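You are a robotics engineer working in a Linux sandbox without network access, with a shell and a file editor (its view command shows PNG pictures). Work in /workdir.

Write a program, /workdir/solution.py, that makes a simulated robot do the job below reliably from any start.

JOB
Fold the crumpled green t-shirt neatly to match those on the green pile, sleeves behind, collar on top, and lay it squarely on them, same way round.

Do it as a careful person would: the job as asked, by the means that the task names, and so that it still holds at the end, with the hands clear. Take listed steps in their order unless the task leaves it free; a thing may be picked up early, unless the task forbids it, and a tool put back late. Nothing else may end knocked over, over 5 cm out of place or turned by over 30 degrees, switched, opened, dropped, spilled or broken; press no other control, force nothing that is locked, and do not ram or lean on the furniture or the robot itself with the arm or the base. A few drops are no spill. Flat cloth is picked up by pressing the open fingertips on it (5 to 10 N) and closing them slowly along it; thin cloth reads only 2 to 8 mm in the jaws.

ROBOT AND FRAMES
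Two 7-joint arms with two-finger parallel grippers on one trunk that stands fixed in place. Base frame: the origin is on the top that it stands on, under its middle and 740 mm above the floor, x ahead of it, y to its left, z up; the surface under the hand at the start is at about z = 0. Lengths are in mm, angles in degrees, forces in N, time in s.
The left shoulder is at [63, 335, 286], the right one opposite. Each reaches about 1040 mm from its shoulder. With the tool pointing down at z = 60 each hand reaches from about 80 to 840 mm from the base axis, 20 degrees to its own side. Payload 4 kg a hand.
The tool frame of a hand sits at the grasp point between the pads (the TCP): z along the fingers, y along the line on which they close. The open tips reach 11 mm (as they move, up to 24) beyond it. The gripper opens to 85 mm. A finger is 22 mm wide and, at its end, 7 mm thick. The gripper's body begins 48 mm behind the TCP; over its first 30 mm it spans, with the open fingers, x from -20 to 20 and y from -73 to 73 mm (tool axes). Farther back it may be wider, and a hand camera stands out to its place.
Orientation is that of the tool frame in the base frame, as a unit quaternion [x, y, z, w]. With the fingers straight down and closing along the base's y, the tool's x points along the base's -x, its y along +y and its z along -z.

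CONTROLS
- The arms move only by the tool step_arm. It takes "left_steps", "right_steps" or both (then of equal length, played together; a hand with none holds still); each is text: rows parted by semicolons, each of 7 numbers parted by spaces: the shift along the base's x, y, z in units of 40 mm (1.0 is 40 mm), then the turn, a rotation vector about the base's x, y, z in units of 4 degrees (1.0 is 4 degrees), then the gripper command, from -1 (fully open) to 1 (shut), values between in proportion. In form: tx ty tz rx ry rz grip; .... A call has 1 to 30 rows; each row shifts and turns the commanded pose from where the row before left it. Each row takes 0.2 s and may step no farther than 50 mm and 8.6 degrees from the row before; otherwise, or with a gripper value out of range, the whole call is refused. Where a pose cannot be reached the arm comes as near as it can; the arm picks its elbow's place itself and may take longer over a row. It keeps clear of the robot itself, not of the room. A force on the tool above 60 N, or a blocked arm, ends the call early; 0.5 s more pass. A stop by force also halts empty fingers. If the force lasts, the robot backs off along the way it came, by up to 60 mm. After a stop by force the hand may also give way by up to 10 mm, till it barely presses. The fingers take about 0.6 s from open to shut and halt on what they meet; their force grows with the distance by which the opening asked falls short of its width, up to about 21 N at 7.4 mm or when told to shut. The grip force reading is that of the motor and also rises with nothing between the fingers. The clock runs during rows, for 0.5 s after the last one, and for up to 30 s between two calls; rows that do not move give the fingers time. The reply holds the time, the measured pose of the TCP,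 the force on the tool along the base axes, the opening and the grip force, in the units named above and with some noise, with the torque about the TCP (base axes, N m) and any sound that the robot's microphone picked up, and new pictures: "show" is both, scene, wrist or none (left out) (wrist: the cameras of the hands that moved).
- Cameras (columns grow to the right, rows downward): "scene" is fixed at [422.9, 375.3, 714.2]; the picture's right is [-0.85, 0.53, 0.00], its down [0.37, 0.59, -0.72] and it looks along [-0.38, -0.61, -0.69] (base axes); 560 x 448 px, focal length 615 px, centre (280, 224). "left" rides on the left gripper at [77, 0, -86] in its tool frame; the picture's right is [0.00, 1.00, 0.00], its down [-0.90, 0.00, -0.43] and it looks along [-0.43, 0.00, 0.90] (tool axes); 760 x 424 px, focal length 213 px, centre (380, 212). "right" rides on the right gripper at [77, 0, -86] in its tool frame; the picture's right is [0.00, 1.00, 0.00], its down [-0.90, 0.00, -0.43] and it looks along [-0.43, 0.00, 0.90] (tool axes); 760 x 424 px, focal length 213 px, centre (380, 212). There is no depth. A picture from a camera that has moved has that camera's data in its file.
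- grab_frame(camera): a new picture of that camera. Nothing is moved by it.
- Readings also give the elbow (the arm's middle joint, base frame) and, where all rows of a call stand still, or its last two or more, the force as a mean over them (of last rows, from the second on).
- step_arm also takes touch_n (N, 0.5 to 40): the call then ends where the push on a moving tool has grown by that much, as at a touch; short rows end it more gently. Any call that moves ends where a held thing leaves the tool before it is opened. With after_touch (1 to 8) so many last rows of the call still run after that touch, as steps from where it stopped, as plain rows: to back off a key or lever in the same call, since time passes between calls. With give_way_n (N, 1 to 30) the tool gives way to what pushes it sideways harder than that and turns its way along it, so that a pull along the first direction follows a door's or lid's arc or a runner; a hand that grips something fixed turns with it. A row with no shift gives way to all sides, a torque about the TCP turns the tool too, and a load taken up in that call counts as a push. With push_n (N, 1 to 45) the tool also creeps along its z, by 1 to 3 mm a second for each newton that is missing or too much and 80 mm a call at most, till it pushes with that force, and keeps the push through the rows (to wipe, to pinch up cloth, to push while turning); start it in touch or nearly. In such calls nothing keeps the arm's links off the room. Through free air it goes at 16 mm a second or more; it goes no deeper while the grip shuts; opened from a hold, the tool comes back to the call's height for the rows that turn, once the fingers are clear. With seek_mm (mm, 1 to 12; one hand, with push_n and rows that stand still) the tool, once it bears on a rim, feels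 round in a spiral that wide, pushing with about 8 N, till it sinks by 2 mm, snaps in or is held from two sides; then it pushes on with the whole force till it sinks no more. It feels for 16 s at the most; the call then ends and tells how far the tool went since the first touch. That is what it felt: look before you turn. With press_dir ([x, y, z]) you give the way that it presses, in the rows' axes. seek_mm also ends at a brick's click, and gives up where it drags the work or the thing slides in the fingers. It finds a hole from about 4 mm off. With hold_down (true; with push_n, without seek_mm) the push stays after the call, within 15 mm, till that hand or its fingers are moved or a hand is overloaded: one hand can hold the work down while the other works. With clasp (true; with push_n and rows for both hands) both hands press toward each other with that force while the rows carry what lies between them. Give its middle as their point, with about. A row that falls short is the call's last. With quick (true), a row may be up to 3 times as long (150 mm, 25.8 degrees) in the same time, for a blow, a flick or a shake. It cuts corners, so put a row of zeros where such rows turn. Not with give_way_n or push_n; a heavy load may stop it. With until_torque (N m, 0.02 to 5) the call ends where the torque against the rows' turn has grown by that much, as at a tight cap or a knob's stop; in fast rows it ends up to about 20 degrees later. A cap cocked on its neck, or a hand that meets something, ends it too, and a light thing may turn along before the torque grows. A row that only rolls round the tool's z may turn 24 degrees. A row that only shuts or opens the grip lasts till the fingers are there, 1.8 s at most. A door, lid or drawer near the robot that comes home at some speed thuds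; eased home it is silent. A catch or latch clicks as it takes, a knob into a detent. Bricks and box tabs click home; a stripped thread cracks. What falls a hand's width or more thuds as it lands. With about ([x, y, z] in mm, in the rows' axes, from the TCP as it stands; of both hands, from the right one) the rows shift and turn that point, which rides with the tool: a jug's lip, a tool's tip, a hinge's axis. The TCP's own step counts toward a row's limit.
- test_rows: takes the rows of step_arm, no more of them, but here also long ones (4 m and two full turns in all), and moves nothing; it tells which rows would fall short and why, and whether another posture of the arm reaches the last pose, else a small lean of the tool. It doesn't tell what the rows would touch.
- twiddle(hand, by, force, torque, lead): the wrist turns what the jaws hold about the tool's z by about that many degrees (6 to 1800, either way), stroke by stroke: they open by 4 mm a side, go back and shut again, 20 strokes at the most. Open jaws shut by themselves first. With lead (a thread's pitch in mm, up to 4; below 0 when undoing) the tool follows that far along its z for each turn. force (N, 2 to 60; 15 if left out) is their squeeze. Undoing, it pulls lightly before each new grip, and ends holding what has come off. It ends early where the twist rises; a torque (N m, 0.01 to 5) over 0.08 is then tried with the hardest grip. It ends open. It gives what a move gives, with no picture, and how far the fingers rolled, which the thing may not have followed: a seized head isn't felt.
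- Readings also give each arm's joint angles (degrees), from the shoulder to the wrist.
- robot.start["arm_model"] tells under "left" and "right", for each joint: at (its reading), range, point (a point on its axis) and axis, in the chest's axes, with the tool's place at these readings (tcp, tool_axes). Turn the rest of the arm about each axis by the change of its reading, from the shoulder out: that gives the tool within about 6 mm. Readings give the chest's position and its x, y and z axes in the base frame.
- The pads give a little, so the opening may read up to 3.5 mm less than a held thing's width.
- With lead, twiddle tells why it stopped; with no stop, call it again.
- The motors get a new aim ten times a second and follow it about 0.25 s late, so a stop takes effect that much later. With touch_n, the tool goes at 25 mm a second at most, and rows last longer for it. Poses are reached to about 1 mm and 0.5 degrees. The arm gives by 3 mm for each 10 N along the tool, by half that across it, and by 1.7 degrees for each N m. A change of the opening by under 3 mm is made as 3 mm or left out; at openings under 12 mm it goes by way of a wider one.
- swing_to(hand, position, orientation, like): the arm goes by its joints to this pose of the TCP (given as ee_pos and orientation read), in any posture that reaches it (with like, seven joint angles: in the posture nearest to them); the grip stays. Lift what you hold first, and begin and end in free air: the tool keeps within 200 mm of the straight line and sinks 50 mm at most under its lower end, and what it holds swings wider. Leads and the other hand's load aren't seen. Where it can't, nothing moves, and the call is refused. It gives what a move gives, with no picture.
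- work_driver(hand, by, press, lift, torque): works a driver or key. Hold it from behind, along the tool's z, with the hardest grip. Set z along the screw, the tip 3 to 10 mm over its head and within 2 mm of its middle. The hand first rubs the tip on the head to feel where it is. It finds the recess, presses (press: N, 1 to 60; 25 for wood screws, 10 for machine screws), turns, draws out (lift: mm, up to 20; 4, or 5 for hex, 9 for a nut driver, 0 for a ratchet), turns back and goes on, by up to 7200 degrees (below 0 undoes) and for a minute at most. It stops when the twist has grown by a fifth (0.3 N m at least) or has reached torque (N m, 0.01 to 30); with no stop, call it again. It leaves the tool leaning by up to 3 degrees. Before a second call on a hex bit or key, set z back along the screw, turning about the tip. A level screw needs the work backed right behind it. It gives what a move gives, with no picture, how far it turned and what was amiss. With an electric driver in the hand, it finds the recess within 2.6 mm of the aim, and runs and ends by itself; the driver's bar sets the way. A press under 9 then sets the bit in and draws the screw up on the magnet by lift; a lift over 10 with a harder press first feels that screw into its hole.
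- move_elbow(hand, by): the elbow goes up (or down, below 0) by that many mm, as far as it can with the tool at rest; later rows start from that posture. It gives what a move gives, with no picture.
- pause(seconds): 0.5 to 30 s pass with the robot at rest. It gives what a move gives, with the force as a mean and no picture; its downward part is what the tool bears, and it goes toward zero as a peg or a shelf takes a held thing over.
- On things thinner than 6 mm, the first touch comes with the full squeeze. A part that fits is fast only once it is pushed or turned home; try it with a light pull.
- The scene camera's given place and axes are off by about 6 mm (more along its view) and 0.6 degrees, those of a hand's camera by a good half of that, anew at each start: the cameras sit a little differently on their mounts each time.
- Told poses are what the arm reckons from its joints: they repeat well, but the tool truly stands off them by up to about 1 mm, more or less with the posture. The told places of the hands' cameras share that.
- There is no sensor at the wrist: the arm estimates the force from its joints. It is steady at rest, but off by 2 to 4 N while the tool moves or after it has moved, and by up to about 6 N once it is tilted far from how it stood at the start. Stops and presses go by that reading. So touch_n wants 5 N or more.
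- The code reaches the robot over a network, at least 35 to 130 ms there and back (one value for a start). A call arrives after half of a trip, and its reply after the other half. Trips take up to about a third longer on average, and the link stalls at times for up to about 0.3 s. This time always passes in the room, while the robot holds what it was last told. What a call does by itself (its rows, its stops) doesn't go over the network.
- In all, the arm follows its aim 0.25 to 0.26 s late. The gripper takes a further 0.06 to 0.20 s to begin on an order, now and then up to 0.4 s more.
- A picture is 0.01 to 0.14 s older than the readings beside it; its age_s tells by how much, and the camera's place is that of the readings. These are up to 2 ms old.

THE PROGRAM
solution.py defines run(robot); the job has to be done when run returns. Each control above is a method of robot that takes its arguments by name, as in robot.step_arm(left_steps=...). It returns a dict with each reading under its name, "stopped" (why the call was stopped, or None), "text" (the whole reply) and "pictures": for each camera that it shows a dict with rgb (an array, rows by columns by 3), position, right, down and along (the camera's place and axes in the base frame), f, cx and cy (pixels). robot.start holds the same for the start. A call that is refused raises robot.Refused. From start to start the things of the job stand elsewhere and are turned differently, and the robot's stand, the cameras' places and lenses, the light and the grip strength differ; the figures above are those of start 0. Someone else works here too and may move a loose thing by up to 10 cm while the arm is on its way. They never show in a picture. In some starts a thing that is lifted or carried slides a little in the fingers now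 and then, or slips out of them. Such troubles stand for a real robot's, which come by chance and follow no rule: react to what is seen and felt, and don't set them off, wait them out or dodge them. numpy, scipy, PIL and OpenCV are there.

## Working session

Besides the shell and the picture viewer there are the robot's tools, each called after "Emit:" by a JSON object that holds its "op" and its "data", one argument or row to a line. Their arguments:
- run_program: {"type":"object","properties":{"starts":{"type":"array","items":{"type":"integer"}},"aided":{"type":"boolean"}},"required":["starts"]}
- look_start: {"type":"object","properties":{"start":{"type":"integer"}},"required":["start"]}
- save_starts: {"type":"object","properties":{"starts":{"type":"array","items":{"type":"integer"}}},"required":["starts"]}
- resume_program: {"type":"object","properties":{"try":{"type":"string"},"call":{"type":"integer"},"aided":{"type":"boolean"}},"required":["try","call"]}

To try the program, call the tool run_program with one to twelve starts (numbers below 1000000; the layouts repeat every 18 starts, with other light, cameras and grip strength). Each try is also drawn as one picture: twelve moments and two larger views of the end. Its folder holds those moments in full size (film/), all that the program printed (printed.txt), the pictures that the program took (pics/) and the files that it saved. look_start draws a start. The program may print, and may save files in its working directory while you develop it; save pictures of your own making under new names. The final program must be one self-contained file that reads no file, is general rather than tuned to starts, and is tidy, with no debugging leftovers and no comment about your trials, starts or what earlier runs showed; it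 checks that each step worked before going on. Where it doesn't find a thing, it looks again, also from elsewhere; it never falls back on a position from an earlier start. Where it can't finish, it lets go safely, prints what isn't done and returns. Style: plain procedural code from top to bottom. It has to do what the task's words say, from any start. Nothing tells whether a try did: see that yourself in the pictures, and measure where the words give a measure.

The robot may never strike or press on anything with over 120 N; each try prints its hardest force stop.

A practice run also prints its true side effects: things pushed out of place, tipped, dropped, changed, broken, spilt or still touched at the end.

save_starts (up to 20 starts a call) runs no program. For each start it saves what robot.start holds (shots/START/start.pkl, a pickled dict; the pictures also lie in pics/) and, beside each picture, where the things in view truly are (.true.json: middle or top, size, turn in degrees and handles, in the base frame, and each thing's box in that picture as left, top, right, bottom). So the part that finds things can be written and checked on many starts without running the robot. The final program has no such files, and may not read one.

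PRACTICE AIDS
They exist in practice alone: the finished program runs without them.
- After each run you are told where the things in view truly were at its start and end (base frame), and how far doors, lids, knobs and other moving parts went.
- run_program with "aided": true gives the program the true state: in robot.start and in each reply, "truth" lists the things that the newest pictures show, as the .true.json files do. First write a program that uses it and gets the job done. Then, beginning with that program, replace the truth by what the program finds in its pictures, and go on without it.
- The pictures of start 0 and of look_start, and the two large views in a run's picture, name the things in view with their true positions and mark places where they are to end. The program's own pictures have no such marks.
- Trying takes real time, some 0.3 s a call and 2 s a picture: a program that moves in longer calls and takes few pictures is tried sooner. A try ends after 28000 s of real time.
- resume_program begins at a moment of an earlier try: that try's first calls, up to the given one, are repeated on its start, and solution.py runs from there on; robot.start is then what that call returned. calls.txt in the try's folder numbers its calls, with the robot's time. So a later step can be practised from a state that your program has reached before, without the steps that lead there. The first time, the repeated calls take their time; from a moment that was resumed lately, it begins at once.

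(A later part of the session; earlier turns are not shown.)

View /workdir/v/a.png

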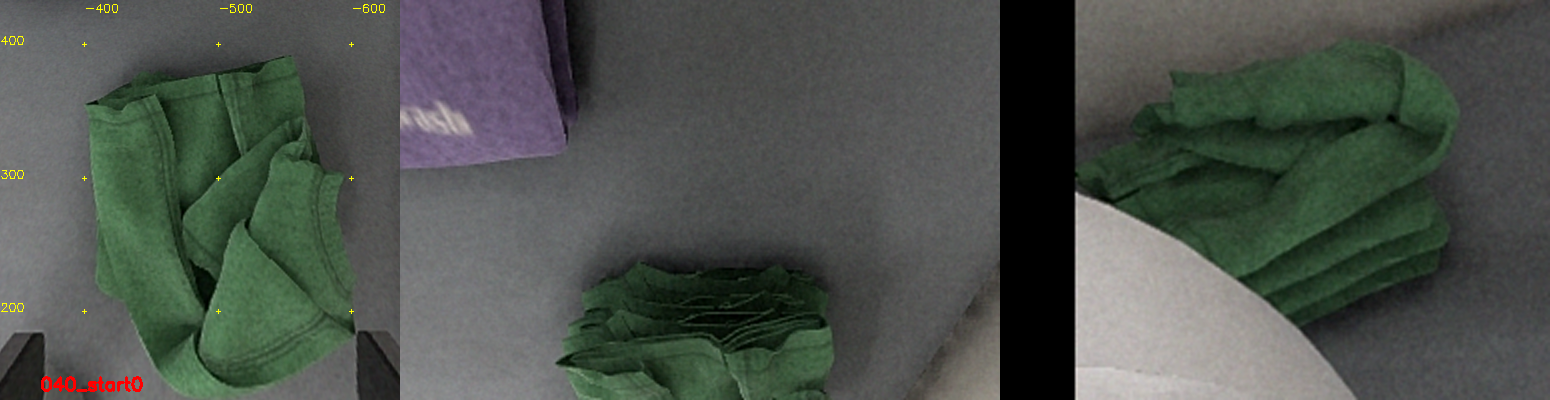

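```bash
cd /workdir; ls; ls dev sol; wc -l sol/*; cat sol/a_motion.py
```

```text
cache
dev
pics
runs
shots
sol
solution.py
start0
v
dev:
base.py
e1.py
e10.py
e11.py
e12.py
e13.py
e14.py
e15.py
e16.py
e2.py
e3.py
e4.py
e5.py
e6.py
e7.py
e8.py
e9.py
end.py
f1.py
f2.py
f3.py
f4.py
f5.py
f6.py
f7.py
last.py
mk.sh
raw.py
show.py
snaps.py
t1.py
t2.py
t3.py
t4.py
t5.py
viz.py

sol:
a_motion.py
b_vision.py
c_task.py
d_fold.py
z_debug.py
  323 sol/a_motion.py
  306 sol/b_vision.py
  408 sol/c_task.py
  116 sol/d_fold.py
   75 sol/z_debug.py
 1228 total
"""Fold the crumpled green t-shirt and lay it on the green pile.

The shirt is hung from its far ends until its sleeves show, spread face down with the collar toward
the robot, folded in at both sides and then in half, and turned over onto the pile by the fold.
Lengths are in mm and angles in degrees, in the base frame.
"""
import itertools
import math

import cv2
import numpy as np
from scipy import ndimage as ndi
from scipy.optimize import minimize
from scipy.spatial.distance import cdist
from scipy.spatial.transform import Rotation as Rot

HANDS = ("left", "right")
SIDE = {"left": 1, "right": -1}
OTHER = {"left": "right", "right": "left"}
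SHOULDER = {h: np.array([61.0, 333.0 * SIDE[h], 286.0]) for h in HANDS}
UPPER_ARM, FOREARM, HAND = 421.0, 314.0, 309.5
TIP = 24.5  # the shut fingertips reach this far beyond the TCP
HOLDING = 0.7  # least opening that shows cloth in the jaws
LOOK_HEIGHT = 400.0

S = {}  # the robot, its last reply, the commanded poses and what has been found


class Trouble(Exception):
    """A step did not work; the shirt has to be looked at anew."""


# ---------------------------------------------------------------- geometry

def unit(v):
    v = np.asarray(v, float)
    return v / max(np.linalg.norm(v), 1e-9)


def heading(angle):
    return np.array([math.cos(math.radians(angle)), math.sin(math.radians(angle))])


def bearing(v):
    return math.degrees(math.atan2(v[1], v[0]))


def wrap(angle):
    return (angle + 180) % 360 - 180


def placed(pose, points):
    """Points of a frame with the pose (x, y, angle), in the base frame."""
    return np.asarray(pose[:2]) + np.asarray(points, float) @ np.array([heading(pose[2]), heading(pose[2] + 90)])


def local(pose, points):
    """Points of the base frame, in the frame with this pose."""
    return (np.asarray(points, float) - pose[:2]) @ np.array([heading(pose[2]), heading(pose[2] + 90)]).T


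# ---------------------------------------------------------------- the arms
# A hand's pose is the place of its shut fingertips, its yaw and its lean. At yaw 0 the fingers close
# along y with the camera toward -x. The lean is a level vector, in degrees, that swings the tips its way.

def attitude(yaw, lean):
    tilt = Rot.from_rotvec(np.radians([lean[1], -lean[0], 0]))
    return tilt * Rot.from_euler("z", yaw, degrees=True) * Rot.from_quat([0, 1, 0, 0])


def pointing(lean):
    angle = math.radians(math.hypot(*lean))
    return np.array([*(unit(lean) * math.sin(angle)), -math.cos(angle)])


def azimuth(h, p):
    return bearing(np.asarray(p[:2]) - SHOULDER[h][:2])


def wrist_and_elbow(h, tip, lean):
    wrist = np.asarray(tip, float) - (HAND + TIP) * pointing(lean)
    span = wrist - SHOULDER[h]
    d = np.linalg.norm(span)
    slope = math.asin(span[2] / d) - math.acos(np.clip((d * d + FOREARM ** 2 - UPPER_ARM ** 2) / (2 * d * FOREARM), -1, 1))
    return wrist, wrist - FOREARM * np.array([*(unit(span[:2]) * math.cos(slope)), math.sin(slope)])


def in_reach(h, tip, lean, margin=0.0):
    wrist, elbow = wrist_and_elbow(h, tip, lean)
    bend = math.degrees(math.acos(np.clip((wrist - elbow) @ pointing(lean) / FOREARM, -1, 1)))
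    tipped_back = (SHOULDER[h] - elbow)[:2] @ unit((wrist - SHOULDER[h])[:2])
    return 258 + margin < np.linalg.norm(wrist - SHOULDER[h]) < 705 - margin and bend < 105 - margin / 4 and tipped_back < 35


def reach_lean(h, tip, wanted):
    """The lean nearest to the wanted one with which the arm reaches the tip."""
    outward = heading(azimuth(h, tip))
    for extra in sorted(range(-50, 91), key=abs):
        if in_reach(h, tip, wanted + extra * outward):
            return wanted + extra * outward
    return wanted


def level_lean(h, xy, yaw, wanted=0.0):
    """Like reach_lean at the table, but only about the closing line, which keeps both fingertips down."""
    for angle in sorted(range(-55, 56), key=lambda a: abs(a - wanted)):
        if all(in_reach(h, (*xy, z), angle * heading(yaw), 6) for z in (0, 50)):
            return angle * heading(yaw)
    return None


def body(h, pose):
    """Spheres (x, y, z, radius) that cover an arm."""
    lean = reach_lean(h, pose["tip"], pose["lean"])
    wrist, elbow = wrist_and_elbow(h, pose["tip"], lean)
    hand = np.array([(0, 0, -15, 16), (0, 0, -60, 36), (0, 30, -100, 30), (0, -30, -100, 30), (77, 25, -115, 25),
                     (77, -25, -115, 25)] + [(0, 0, -back, 44) for back in range(135, 340, 50)], float)
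    hand[:, :3] = pose["tip"] + attitude(pose["yaw"], lean).apply(hand[:, :3])
    joints = [wrist, elbow, SHOULDER[h], SHOULDER[h] * (1, 1, 0)]
    links = [(*(a + (b - a) * t), 47) for a, b in zip(joints, joints[1:]) for t in np.linspace(0.15, 1, 6)]
    return np.vstack([hand, links])


def leeway(poses):
    """How far the arms in these poses stay from each other, the walls, the trunk and the wrists' stops."""
    left, right = (body(h, poses[h]) for h in HANDS)
    both = np.vstack([left, right])
    apart = np.linalg.norm(left[:, None, :3] - right[:, :3], axis=2) - left[:, None, 3] - right[:, 3]
    walls = lookup(S["walls"], both[:, :2]) - both[:, 3]
    trunk = np.linalg.norm(both[:, :2], axis=1) - both[:, 3] - 45
    own = min(np.linalg.norm(arm[:8, None, :3] - arm[-6:, :3], axis=2).min() for arm in (left, right)) - 85
    twist = max(abs(poses[h]["yaw"] - azimuth(h, poses[h]["tip"]) - 180) for h in HANDS)
    if not all(in_reach(h, p["tip"], reach_lean(h, p["tip"], p["lean"])) for h, p in poses.items()):
        return -100.0
    return min(apart.min(), walls.min() + 15, trunk.min() + 15, own, 165 - twist)


def gap(h):
    return S["reply"][h + "_finger_gap"]


def measured(h):
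    reply = S["reply"]
    turn = Rot.from_quat(reply[h + "_orientation"])
    axis = turn.apply([0, 0, 1.0])
    lean = unit(axis[:2]) * math.degrees(math.acos(np.clip(-axis[2], -1, 1)))
    tip = np.array(reply[h + "_ee_pos"]) + TIP * axis
    yaw = bearing((attitude(0, lean).inv() * turn).apply([1.0, 0, 0]) * [1, -1, 1])
    guess = azimuth(h, tip) + 180 - SIDE[h] * reply[h + "_joint angles"][6] * (reply[h + "_joint angles"][5] > 0)
    return {"tip": tip, "yaw": guess + wrap(yaw - guess), "lean": lean, "tilt": lean}


def to(xy=None, z=None, yaw=None, lean=None, gap=None, speed=45.0, rows=1):
    """A waypoint; what is left out stays as it is. The speed is in mm a row."""
    return {"xy": xy, "z": z, "yaw": yaw, "lean": lean, "gap": gap, "speed": speed, "rows": rows}


def arrived(pose, point):
    xy = pose["tip"][:2] if point["xy"] is None else point["xy"]
    z = pose["tip"][2] if point["z"] is None else point["z"]
    goal = {key: pose[key] if point[key] is None else point[key] for key in ("yaw", "lean", "gap")}
    return dict(goal, tip=np.array([*xy, z], float), lean=np.array(goal["lean"], float))


def leg(h, start, goal, count):
    """The rows that take a hand from one pose to the next, and the pose reached."""
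    rows, last = [], start
    off = start["tilt"] - reach_lean(h, start["tip"], start["lean"])
    for t in np.arange(1, count + 1) / count:
        pose = {key: start[key] + (goal[key] - start[key]) * t for key in ("tip", "yaw", "lean", "gap")}
        pose["tilt"] = reach_lean(h, pose["tip"], pose["lean"]) + off * (1 - t)
        shift = pose["tip"] - last["tip"] - TIP * (pointing(pose["tilt"]) - pointing(last["tilt"]))
        turn = (attitude(pose["yaw"], pose["tilt"]) * attitude(last["yaw"], last["tilt"]).inv()).as_rotvec()
        rows.append([*(shift / 40), *(np.degrees(turn) / 4), np.clip(1 - pose["gap"] / 42.5, -1, 1)])
        last = pose
    return np.array(rows), last


def as_steps(rows):
    return {h + "_steps": "; ".join(" ".join(f"{x:.5f}" for x in row) for row in part) for h, part in rows.items()}


def play(paths, show=None, **options):
    """Moves the hands along their waypoints, in step; tells whether they got to the end."""
    poses = {h: S["pose"][h] for h in paths}
    rows = {h: [] for h in paths}
    for points in zip(*paths.values()):
        goals = {h: arrived(poses[h], point) for h, point in zip(paths, points)}
        count = max(max(point["rows"], math.ceil(np.linalg.norm(goals[h]["tip"] - poses[h]["tip"]) / point["speed"]))
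                    for h, point in zip(paths, points))
        for _ in range(8):
            legs = {h: leg(h, poses[h], goals[h], count) for h in paths}
            worst = max(max(np.linalg.norm(r[:3]) / 1.24, np.linalg.norm(r[3:6]) / 2.12) for part, _ in legs.values() for r in part)
            if worst <= 1:
                break
            count = math.ceil(count * min(worst, 2))
        for h in paths:
            rows[h] += list(legs[h][0])
            poses[h] = legs[h][1]
    total = len(rows[h])
    for first in range(0, total, 30):
        if show and first + 30 >= total:
            options["show"] = show
        S["reply"] = S["robot"].step_arm(**as_steps({h: rows[h][first:first + 30] for h in paths}), **options)
        log("call")
        if S["reply"]["stopped"] or "out of reach" in S["reply"]["text"]:
            note("SHORT", {h: np.round(poses[h]["tip"]) for h in paths}, extra())
            for h in paths:
                S["pose"][h] = dict(measured(h), gap=S["pose"][h]["gap"])
            return False
    S["pose"].update(poses)
    return True


def untwist(h):
    """Swings an arm whose joints have drifted back into its plain posture, elbow up; the hand must be in free air."""
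    reply, pose = S["reply"], S["pose"][h]
    joints = reply[h + "_joint angles"]
    if abs(joints[2]) > 25 or abs(joints[4]) > 25 or joints[5] < 0:
        toward = azimuth(h, pose["tip"])
        plain = [-SIDE[h] * toward, 15, 0, joints[3], 0, abs(joints[5]), SIDE[h] * (toward + 180 - pose["yaw"])]
        try:
            S["reply"] = S["robot"].swing_to(hand=h, position=reply[h + "_ee_pos"], orientation=reply[h + "_orientation"], like=plain)
        except S["robot"].Refused as e:
            note("REFUSED", e)
            return
        log("swing")
        if extra(): note("UNTWIST", h, joints, extra())
        S["pose"][h] = dict(measured(h), gap=pose["gap"])


def passable(stations):
    """Asks the robot whether it can follow these stations from where it is."""
    rows = {}
    for h in HANDS:
        rows[h], pose = [], S["pose"][h]
        for station in stations[:30]:
            part, pose = leg(h, pose, arrived(pose, station.get(h, to())), max(1, 30 // len(stations)))
            rows[h] += list(part)
    try:
        text = S["robot"].test_rows(**as_steps(rows))["text"]
    except S["robot"].Refused as e:
        note("REFUSED", e)
        return True
    if "fall short" in text: note("test_rows", len(stations), text[:260].replace("\n", " "))
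    return "fall short" not in text


def move(paths, show=None):
    if not play(paths, show):
        raise Trouble(S["reply"]["stopped"] or "a pose was out of reach")


def together(stations):
    """Turns a list of waypoints for both hands into a path for each."""
    return {h: [station[h] for station in stations] for h in stations[0]}


def swing(start, goal):
    """Stations between two poses of both hands, which wheel round each other instead of passing close."""
    ends = []
    for poses in (start, goal):
        left, right = poses["left"]["tip"][:2], poses["right"]["tip"][:2]
        ends.append(np.array([*((left + right) / 2), np.linalg.norm(left - right) / 2, 90 + wrap(bearing(left - right) - 90)]))
    count = 3 + int(abs(ends[1][3] - ends[0][3]) // 25)
    stations = []
    for t in np.arange(1, count + 1) / count:
        x, y, half, angle = ends[0] + (ends[1] - ends[0]) * t
        mix = {h: {key: start[h][key] + (goal[h][key] - start[h][key]) * t for key in ("tip", "yaw", "lean")} for h in HANDS}
        stations.append({h: to((x, y) + SIDE[h] * half * heading(angle), mix[h]["tip"][2], mix[h]["yaw"], mix[h]["lean"]) for h in HANDS})
    return stations


def way_to(goal, straight=True):
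    """Stations through the air to these poses, by way of each hand's own side if the straight way is tight."""
    def ways():
        if straight:
            yield swing(S["pose"], goal)
        for y in (150, 260):
            via = {h: arrived(S["pose"][h], to((400, S["middle"] + y * SIDE[h]), 260, 180, (0, 0))) for h in HANDS}
            for half in (via, dict(S["pose"], left=via["left"]), dict(S["pose"], right=via["right"])):
                yield swing(S["pose"], half) + (swing(half, via) if half is not via else []) + swing(via, goal)

    wanted, tried = min(25, leeway(S["pose"]) - 3, leeway(goal) - 3), []
    for way in ways():
        tried.append((leeway_along(S["pose"], way), way))
        if tried[-1][0] >= wanted:
            break
    return max(tried, key=lambda item: item[0])[1]


def travel(points, show=None):
    """Takes both hands through the air to these waypoints."""
    goal = {h: arrived(S["pose"][h], points[h]) for h in HANDS}
    for attempt in range(3):
        stations = way_to(goal, attempt == 0)
        for h in HANDS:
            stations[-1][h]["gap"] = points[h]["gap"]
        if play(together(stations), show):
            return
    raise Trouble("the arms could not get where they had to")


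def leeway_along(poses, stations):
    """The least leeway of the arms as they go from these poses through these stations."""
    least = leeway(poses)
    for station in stations:
        poses = {h: arrived(poses[h], station[h]) if h in station else poses[h] for h in HANDS}
        least = min(least, leeway(poses))
    return least


def aside(poses, stations=()):
    """Adds a pose for the idle hand, if there is one, that keeps it out of the other's way."""
    if len(poses) == 2:
        return poses
    h = OTHER[next(iter(poses))]
    options = []
    for angle, radius in itertools.product(range(0, 91, 15), (260, 380)):
        tip = np.array([*(SHOULDER[h][:2] + radius * heading(SIDE[h] * angle)), 300.0])
        both = dict(poses, **{h: {"tip": tip, "yaw": 180.0 + SIDE[h] * angle, "lean": np.zeros(2), "gap": 85.0}})
        options.append((min(leeway_along(both, stations), 60) - 0.03 * np.linalg.norm(tip - S["pose"][h]["tip"]), both))
    return max(options, key=lambda option: option[0])[1]
```

```bash
cd /workdir; cat sol/b_vision.py
```

```text
# ---------------------------------------------------------------- pictures

CELL = 2.0
XS, YS = np.arange(20, 860, CELL), np.arange(-940, 760, CELL)
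GRID = np.dstack(np.meshgrid(XS, YS, indexing="ij"))
GREEN = 0.17  # how much greener than the table the cloth is at its edge (log of the colour ratio)
OWN_FINGERS = np.array([(60, 424), (160, 300), (230, 285), (282, 238), (314, 238), (314, 345), (446, 345), (446, 238),
                        (478, 238), (530, 285), (600, 300), (700, 424)])


def lookup(chart, points):
    """The values of a map of the table at these points."""
    cells = np.rint((np.asarray(points) - GRID[0, 0]) / CELL).astype(int)
    return chart[cells[..., 0].clip(0, len(XS) - 1), cells[..., 1].clip(0, len(YS) - 1)]


def depth_in(mask):
    """The distance to the edge of a mask: above zero within it, below zero outside."""
    return CELL * (ndi.distance_transform_edt(mask) - ndi.distance_transform_edt(~mask)) + np.where(mask, -0.5, 0.5) * CELL


def sample(picture, points, z, blur=0.6):
    """The log colours that a picture shows at these points of a level plane, and where it shows them at all."""
    rays = np.dstack([points, np.full(points.shape[:2], z)]) - np.asarray(picture["position"])
    along = np.maximum(rays @ np.asarray(picture["along"]), 1e-3)
    u = (picture["cx"] - 0.5 + picture["f"] * (rays @ np.asarray(picture["right"])) / along).astype(np.float32)
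    v = (picture["cy"] - 0.5 + picture["f"] * (rays @ np.asarray(picture["down"])) / along).astype(np.float32)
    colours = np.log(cv2.GaussianBlur(picture["rgb"].astype(np.float32), (0, 0), blur) + 4)
    clear = np.ones(colours.shape[:2], np.uint8)
    cv2.fillPoly(clear, [OWN_FINGERS], 0)
    return cv2.remap(colours, u, v, cv2.INTER_LINEAR), cv2.remap(clear, u, v, cv2.INTER_NEAREST) > 0


def hue(colours):
    """Red and blue against green."""
    return colours[..., ::2] - colours[..., 1:2]


def greenness(h, colours):
    return -(hue(colours) - S["table hue"][h]).max(axis=-1)


def pictures(hands=HANDS):
    return [(h, S["reply"]["pictures"][h]) for h in hands]


def table_hue(picture):
    """The commonest hue below a camera; it stands for the table in that camera's colour cast."""
    colours, seen = sample(picture, GRID, 0, 2.0)
    near = seen & (np.linalg.norm(GRID - picture["position"][:2], axis=2) < 300)
    hues = hue(colours)[near]
    hues = hues[hues.max(axis=1) > -0.22]
    counts, reds, blues = np.histogram2d(*hues.T, bins=100, range=[[-0.5, 0.5]] * 2)
    i, j = np.unravel_index(ndi.gaussian_filter(counts, 1.5).argmax(), counts.shape)
    return np.array([reds[i], blues[j]]) + 0.005


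def green_map(views, z):
    """Where all the views that reach show green at that height, and where any view reaches."""
    votes, seen = np.ones(GRID.shape[:2], bool), np.zeros(GRID.shape[:2], bool)
    for h, picture in views:
        colours, shown = sample(picture, GRID, z)
        votes &= ndi.binary_closing(shown & (greenness(h, colours) > GREEN), iterations=6) | ~shown
        seen |= shown
    return votes & seen, seen


def patches(mask, least=4000):
    """The connected parts of a mask with their holes filled, largest first."""
    labels, count = ndi.label(ndi.binary_opening(mask, iterations=2))
    areas = ndi.sum(np.ones(mask.shape), labels, range(1, count + 1)) * CELL ** 2
    return [ndi.binary_fill_holes(labels == k + 1) for k in np.argsort(-areas) if areas[k] > least]


def print_on(views, mask, z):
    """The points of a patch of cloth that show the white print."""
    inner = ndi.binary_erosion(mask, iterations=3)
    best = np.zeros((0, 2))
    for h, picture in views:
        colours, shown = sample(picture, GRID, z)
        if (inner & shown).any():
            red = colours[..., 0] - np.median(colours[..., 0][inner & shown])
            tint = hue(colours) - S["table hue"][h]
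            white = inner & shown & (red > 0.45) & (greenness(h, colours) < GREEN) & (tint[..., 0] > tint[..., 1] + 0.03)
            if white.sum() > len(best):
                best = GRID[white]
    return best


def drawn(polygon):
    mask = np.zeros(GRID.shape[:2], np.uint8)
    cv2.fillPoly(mask, [np.rint((np.asarray(polygon) - GRID[0, 0])[:, ::-1] / CELL * 16).astype(np.int32)], 1, shift=4)
    return mask > 0


def hull(points):
    return drawn(cv2.convexHull(points.astype(np.float32))[:, 0])


def edge_along(mask, start, direction, limit=260):
    """The first point outside a mask on the way from a point within it."""
    way = np.asarray(start) + np.arange(0, limit, 0.5)[:, None] * direction
    return way[np.argmin(lookup(mask, way))]


def box_of(mask):
    """The pose of the rectangle that fits the sides of a patch, and its two sizes."""
    points = GRID[mask]
    contour = GRID[mask & ~ndi.binary_erosion(mask)]
    centre, _, angle = cv2.minAreaRect(points.astype(np.float32))
    fits = []
    for turn in np.arange(-8, 8.1, 0.5):
        rim = local((*centre, angle + turn), contour)
        low, high = np.percentile(rim, [8, 92], axis=0)
        fits.append((np.minimum(np.minimum(abs(rim - low), abs(rim - high)).min(axis=1), 6).mean(), angle + turn))
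    angle = min(fits)[1]
    flat = local((*centre, angle), points)
    low, high = flat.min(axis=0) - CELL / 2, flat.max(axis=0) + CELL / 2
    return np.array([*placed((*centre, angle), (low + high) / 2), angle]), high - low


# ---------------------------------------------------------------- the table and the pile

def bare_and_taken(views):
    """Where these views show the bare table, and where they show a thing that is not green."""
    bare, taken, cloth = (np.zeros(GRID.shape[:2]) for _ in range(3))
    for h, picture in views:
        colours, shown = sample(picture, GRID, 0, 1.5)
        tint = hue(colours) - S["table hue"][h]
        plain = shown & (abs(tint).max(axis=2) < 0.085) & (tint[..., 0] - tint[..., 1] < 0.065)
        green = shown & (greenness(h, colours) > 0.06) & ndi.binary_dilation(greenness(h, colours) > GREEN, iterations=5)
        weight = 1 / np.linalg.norm(np.dstack([GRID, np.zeros(bare.shape)]) - picture["position"], axis=2) ** 6
        bare += weight * plain
        cloth += weight * green
        taken += weight * (shown & ~plain & ~green)
    taken = ndi.binary_opening(taken > bare + cloth, iterations=3)
    return (bare > 0) & ~taken, taken


def map_table(views):
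    """Maps the walls, the things on the table, and how well each hand reaches down to it and high over it."""
    bare, S["things"] = bare_and_taken(views)
    table = GRID[patches(ndi.binary_closing(bare, iterations=2))[0]]
    rim = np.vstack([table, table * (0, 1) - (100, 0), table * (1, 0) + (0, YS[-1] + 100)])
    S["walls"] = depth_in(hull(rim))
    S["low"], S["high"] = {}, {}
    for h in HANDS:
        own, other, trunk = (np.linalg.norm(GRID - at, axis=2) for at in (SHOULDER[h][:2], SHOULDER[OTHER[h]][:2], (0, 0)))
        S["low"][h] = np.minimum.reduce([own - 165, 710 - own, other - 150, trunk - 125, S["walls"] - 55, GRID[..., 0] - 140])
        S["high"][h] = np.minimum.reduce([own - 150, 800 - own, other - 170, trunk - 140, S["walls"] - 60, GRID[..., 0] - 115])


def map_room(shirt, other_cloth):
    """Maps how far it is from each place to the nearest thing but the shirt."""
    taken = (S["things"] & ~ndi.binary_dilation(shirt, iterations=6)) | (S["walls"] < 0)
    for patch in other_cloth:
        taken |= hull(GRID[patch])
    for centre in (SHOULDER["left"][:2], SHOULDER["right"][:2], (0, 0)):
        taken |= np.linalg.norm(GRID - centre, axis=2) < 50
    S["room"] = depth_in(~taken)


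def best_spot(angle, needs):
    """The pose at this angle that falls least short of the needs: (map, points, value wanted, weight) each."""
    places = GRID[::4, ::4][S["room"][::4, ::4] > 0]
    cost = 0
    for chart, points, wanted, weight in needs:
        values = lookup(chart, places[:, None] + placed((0, 0, angle), points))
        cost = cost + weight * (np.maximum(0, wanted - values) ** 2).mean(axis=1)
    return math.sqrt(cost.min()), np.array([*places[cost.argmin()], angle])


def pile_in(views, z):
    """The pile as these views show it at that height: the squarest green patch that bears the print."""
    green, seen = green_map(views, z)
    found = []
    for patch in patches(green, 15000):
        pose, size = box_of(patch)
        fill = patch.sum() * CELL ** 2 / size.prod()
        white = print_on(views, patch, z)
        if fill > 0.82 and len(white) > 40 and seen[ndi.binary_dilation(patch, iterations=2)].mean() > 0.995:
            quarters = round(wrap(bearing(white.mean(axis=0) - pose[:2]) - pose[2]) / 90)
            pose[2] = wrap(pose[2] + 90 * quarters)
            found.append((fill, {"pose": pose, "size": size[::-1] if quarters % 2 else size, "mask": patch}))
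    return max(found, key=lambda item: item[0])[1] if found else None


def print_height(views, centre):
    """The height at which two views agree best on the cloth round a point."""
    points = centre + np.dstack(np.meshgrid(*[np.arange(-70, 71, 1.5)] * 2, indexing="ij"))
    scores = {}
    for z in range(10, 150):
        (a, seen_a), (b, seen_b) = (sample(picture, points, z) for _, picture in views)
        both = seen_a & seen_b
        if both.mean() > 0.4:
            scores[z] = np.corrcoef(a[..., 0][both], b[..., 0][both])[0, 1]
    note("print height", max(scores, key=scores.get), max(scores.values()))
    return max(scores, key=scores.get)


# ---------------------------------------------------------------- the shirt's outline
# In the shirt's own frame u runs from the collar's tips to the hem and v across.

LENGTH, HALF_WIDTH = 385.0, 147.0
SLEEVE_END = np.array([98.0, 225.0])
HALF_OUTLINE = np.array([(18, 0), (14, 28), (0, 50), (26, 90), (48, 125), SLEEVE_END, (165, 190), (162, HALF_WIDTH), (LENGTH, HALF_WIDTH)])
OUTLINE = np.vstack([HALF_OUTLINE[::-1] * (1, -1), HALF_OUTLINE[1:]])
YOKE = OUTLINE[2:-2]  # from cuff to cuff by way of the collar


def beads(line, step=10.0):
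    """Points along a line of the outline, and the directions from them into the cloth."""
    points, inward = [], []
    for a, b in zip(line, line[1:]):
        count = max(1, round(np.linalg.norm(b - a) / step))
        points += [a + (b - a) * (k + 0.5) / count for k in range(count)]
        inward += [heading(bearing(b - a) - 90)] * count
    return np.array(points), np.array(inward)


def closed(polygon):
    return np.vstack([polygon, polygon[:1]])


def settle(mask, line, pose):
    """Moves a pose till the line lies on the edge of the mask; also gives the share of it that does."""
    depth = depth_in(mask)
    points, inward = beads(line)
    middle = points.mean(axis=0)

    def pose_of(x):
        return np.array([*placed((x[0], x[1], x[2] / 3), -middle), x[2] / 3])

    def depth_at(x, shift):
        cells = (placed(pose_of(x), points + shift * inward) - GRID[0, 0]) / CELL
        return ndi.map_coordinates(depth, cells.T, order=1, mode="nearest")

    def misfit(x):
        return np.log1p((depth_at(x, 0) / 4) ** 2).mean()

    start = np.array([*placed(pose, middle), pose[2] * 3])
    best = minimize(misfit, start, method="Nelder-Mead", options={"initial_simplex": start + 10 * np.eye(4, 3), "xatol": 0.2}).x
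    return pose_of(best), np.mean((depth_at(best, 12) > 0) & (depth_at(best, -12) < 0))


def find_line(mask, line):
    """The pose in which a line of the outline fits the edge of the mask best, and how well."""
    signs = cv2.GaussianBlur(mask[::2, ::2].astype(np.float32), (0, 0), 1.5)
    points, inward = beads(line)
    middle = points.mean(axis=0)
    tries = []
    for angle in range(0, 360, 6):
        kernel = np.zeros((151, 151), np.float32)
        for shift in (12, -12):
            cells = np.rint(placed((0, 0, angle), points - middle + shift * inward) / (2 * CELL)).astype(int) + 75
            np.add.at(kernel, tuple(cells.T), shift)
        score = cv2.filter2D(signs, -1, kernel, borderType=cv2.BORDER_CONSTANT)
        i, j = np.unravel_index(score.argmax(), score.shape)
        tries.append((score[i, j], (*placed((*GRID[2 * i, 2 * j], angle), -middle), angle)))
    return max((settle(mask, line, pose) for _, pose in sorted(tries, reverse=True)[:5]), key=lambda fit: fit[1])


def find_shirt(mask):
    """The shirt's pose, if the line of its shoulders or most of its body shows; else None."""
    pose, fit = find_line(mask, YOKE)
    wholes = [find_line(mask, closed(OUTLINE))[0], settle(mask, closed(OUTLINE), pose)[0]]
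    whole = max(wholes, key=lambda p: overlap(mask, placed(p, OUTLINE)))
    share = overlap(mask, placed(whole, OUTLINE))
    note("   find_shirt yoke", round(fit, 2), pose, "whole", round(share, 2), whole)
    return pose if fit > 0.84 else whole if share > 0.76 else None


def overlap(mask, polygon):
    shape = drawn(polygon)
    return (mask & shape).sum() / (mask | shape).sum()


def tip_toward(points, reach):
    """The point of the cloth that reaches farthest by this measure, and the bearing from there into the cloth."""
    tip = points[reach > reach.max() - 3]
    tip = tip[np.linalg.norm(tip - points[reach.argmax()], axis=1) < 15].mean(axis=0)
    inward = bearing(points[np.linalg.norm(points - tip, axis=1) < 40].mean(axis=0) - tip)
    return tip - 2 * heading(inward), inward


def tips_of(shirt):
    """The tips of the cloth: each with the bearing into the cloth, and with how much blunter it is than a square corner."""
    points, rim = GRID[shirt], GRID[shirt & ~ndi.binary_erosion(shirt)]
    near = cdist(rim, points) < 45
    share = near.sum(axis=1) * CELL ** 2 / (math.pi * 45 ** 2)
    tips = []
    while share.min() < 0.45:
        k = share.argmin()
        inward = bearing(points[near[k]].mean(axis=0) - rim[k])
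        tips.append((rim[k] - heading(inward), inward, max(0, share[k] - 0.28)))
        share[np.linalg.norm(rim - rim[k], axis=1) < 60] = 1
    return tips


def corner(shirt, pose, near, outward):
    """The tip of the cloth near a point of the shirt's frame that lies farthest out in a direction of that frame."""
    points = GRID[shirt]
    flat = local(pose, points)
    return tip_toward(points, flat @ unit(outward) - 3 * np.maximum(0, np.linalg.norm(flat - near, axis=1) - 80))
```

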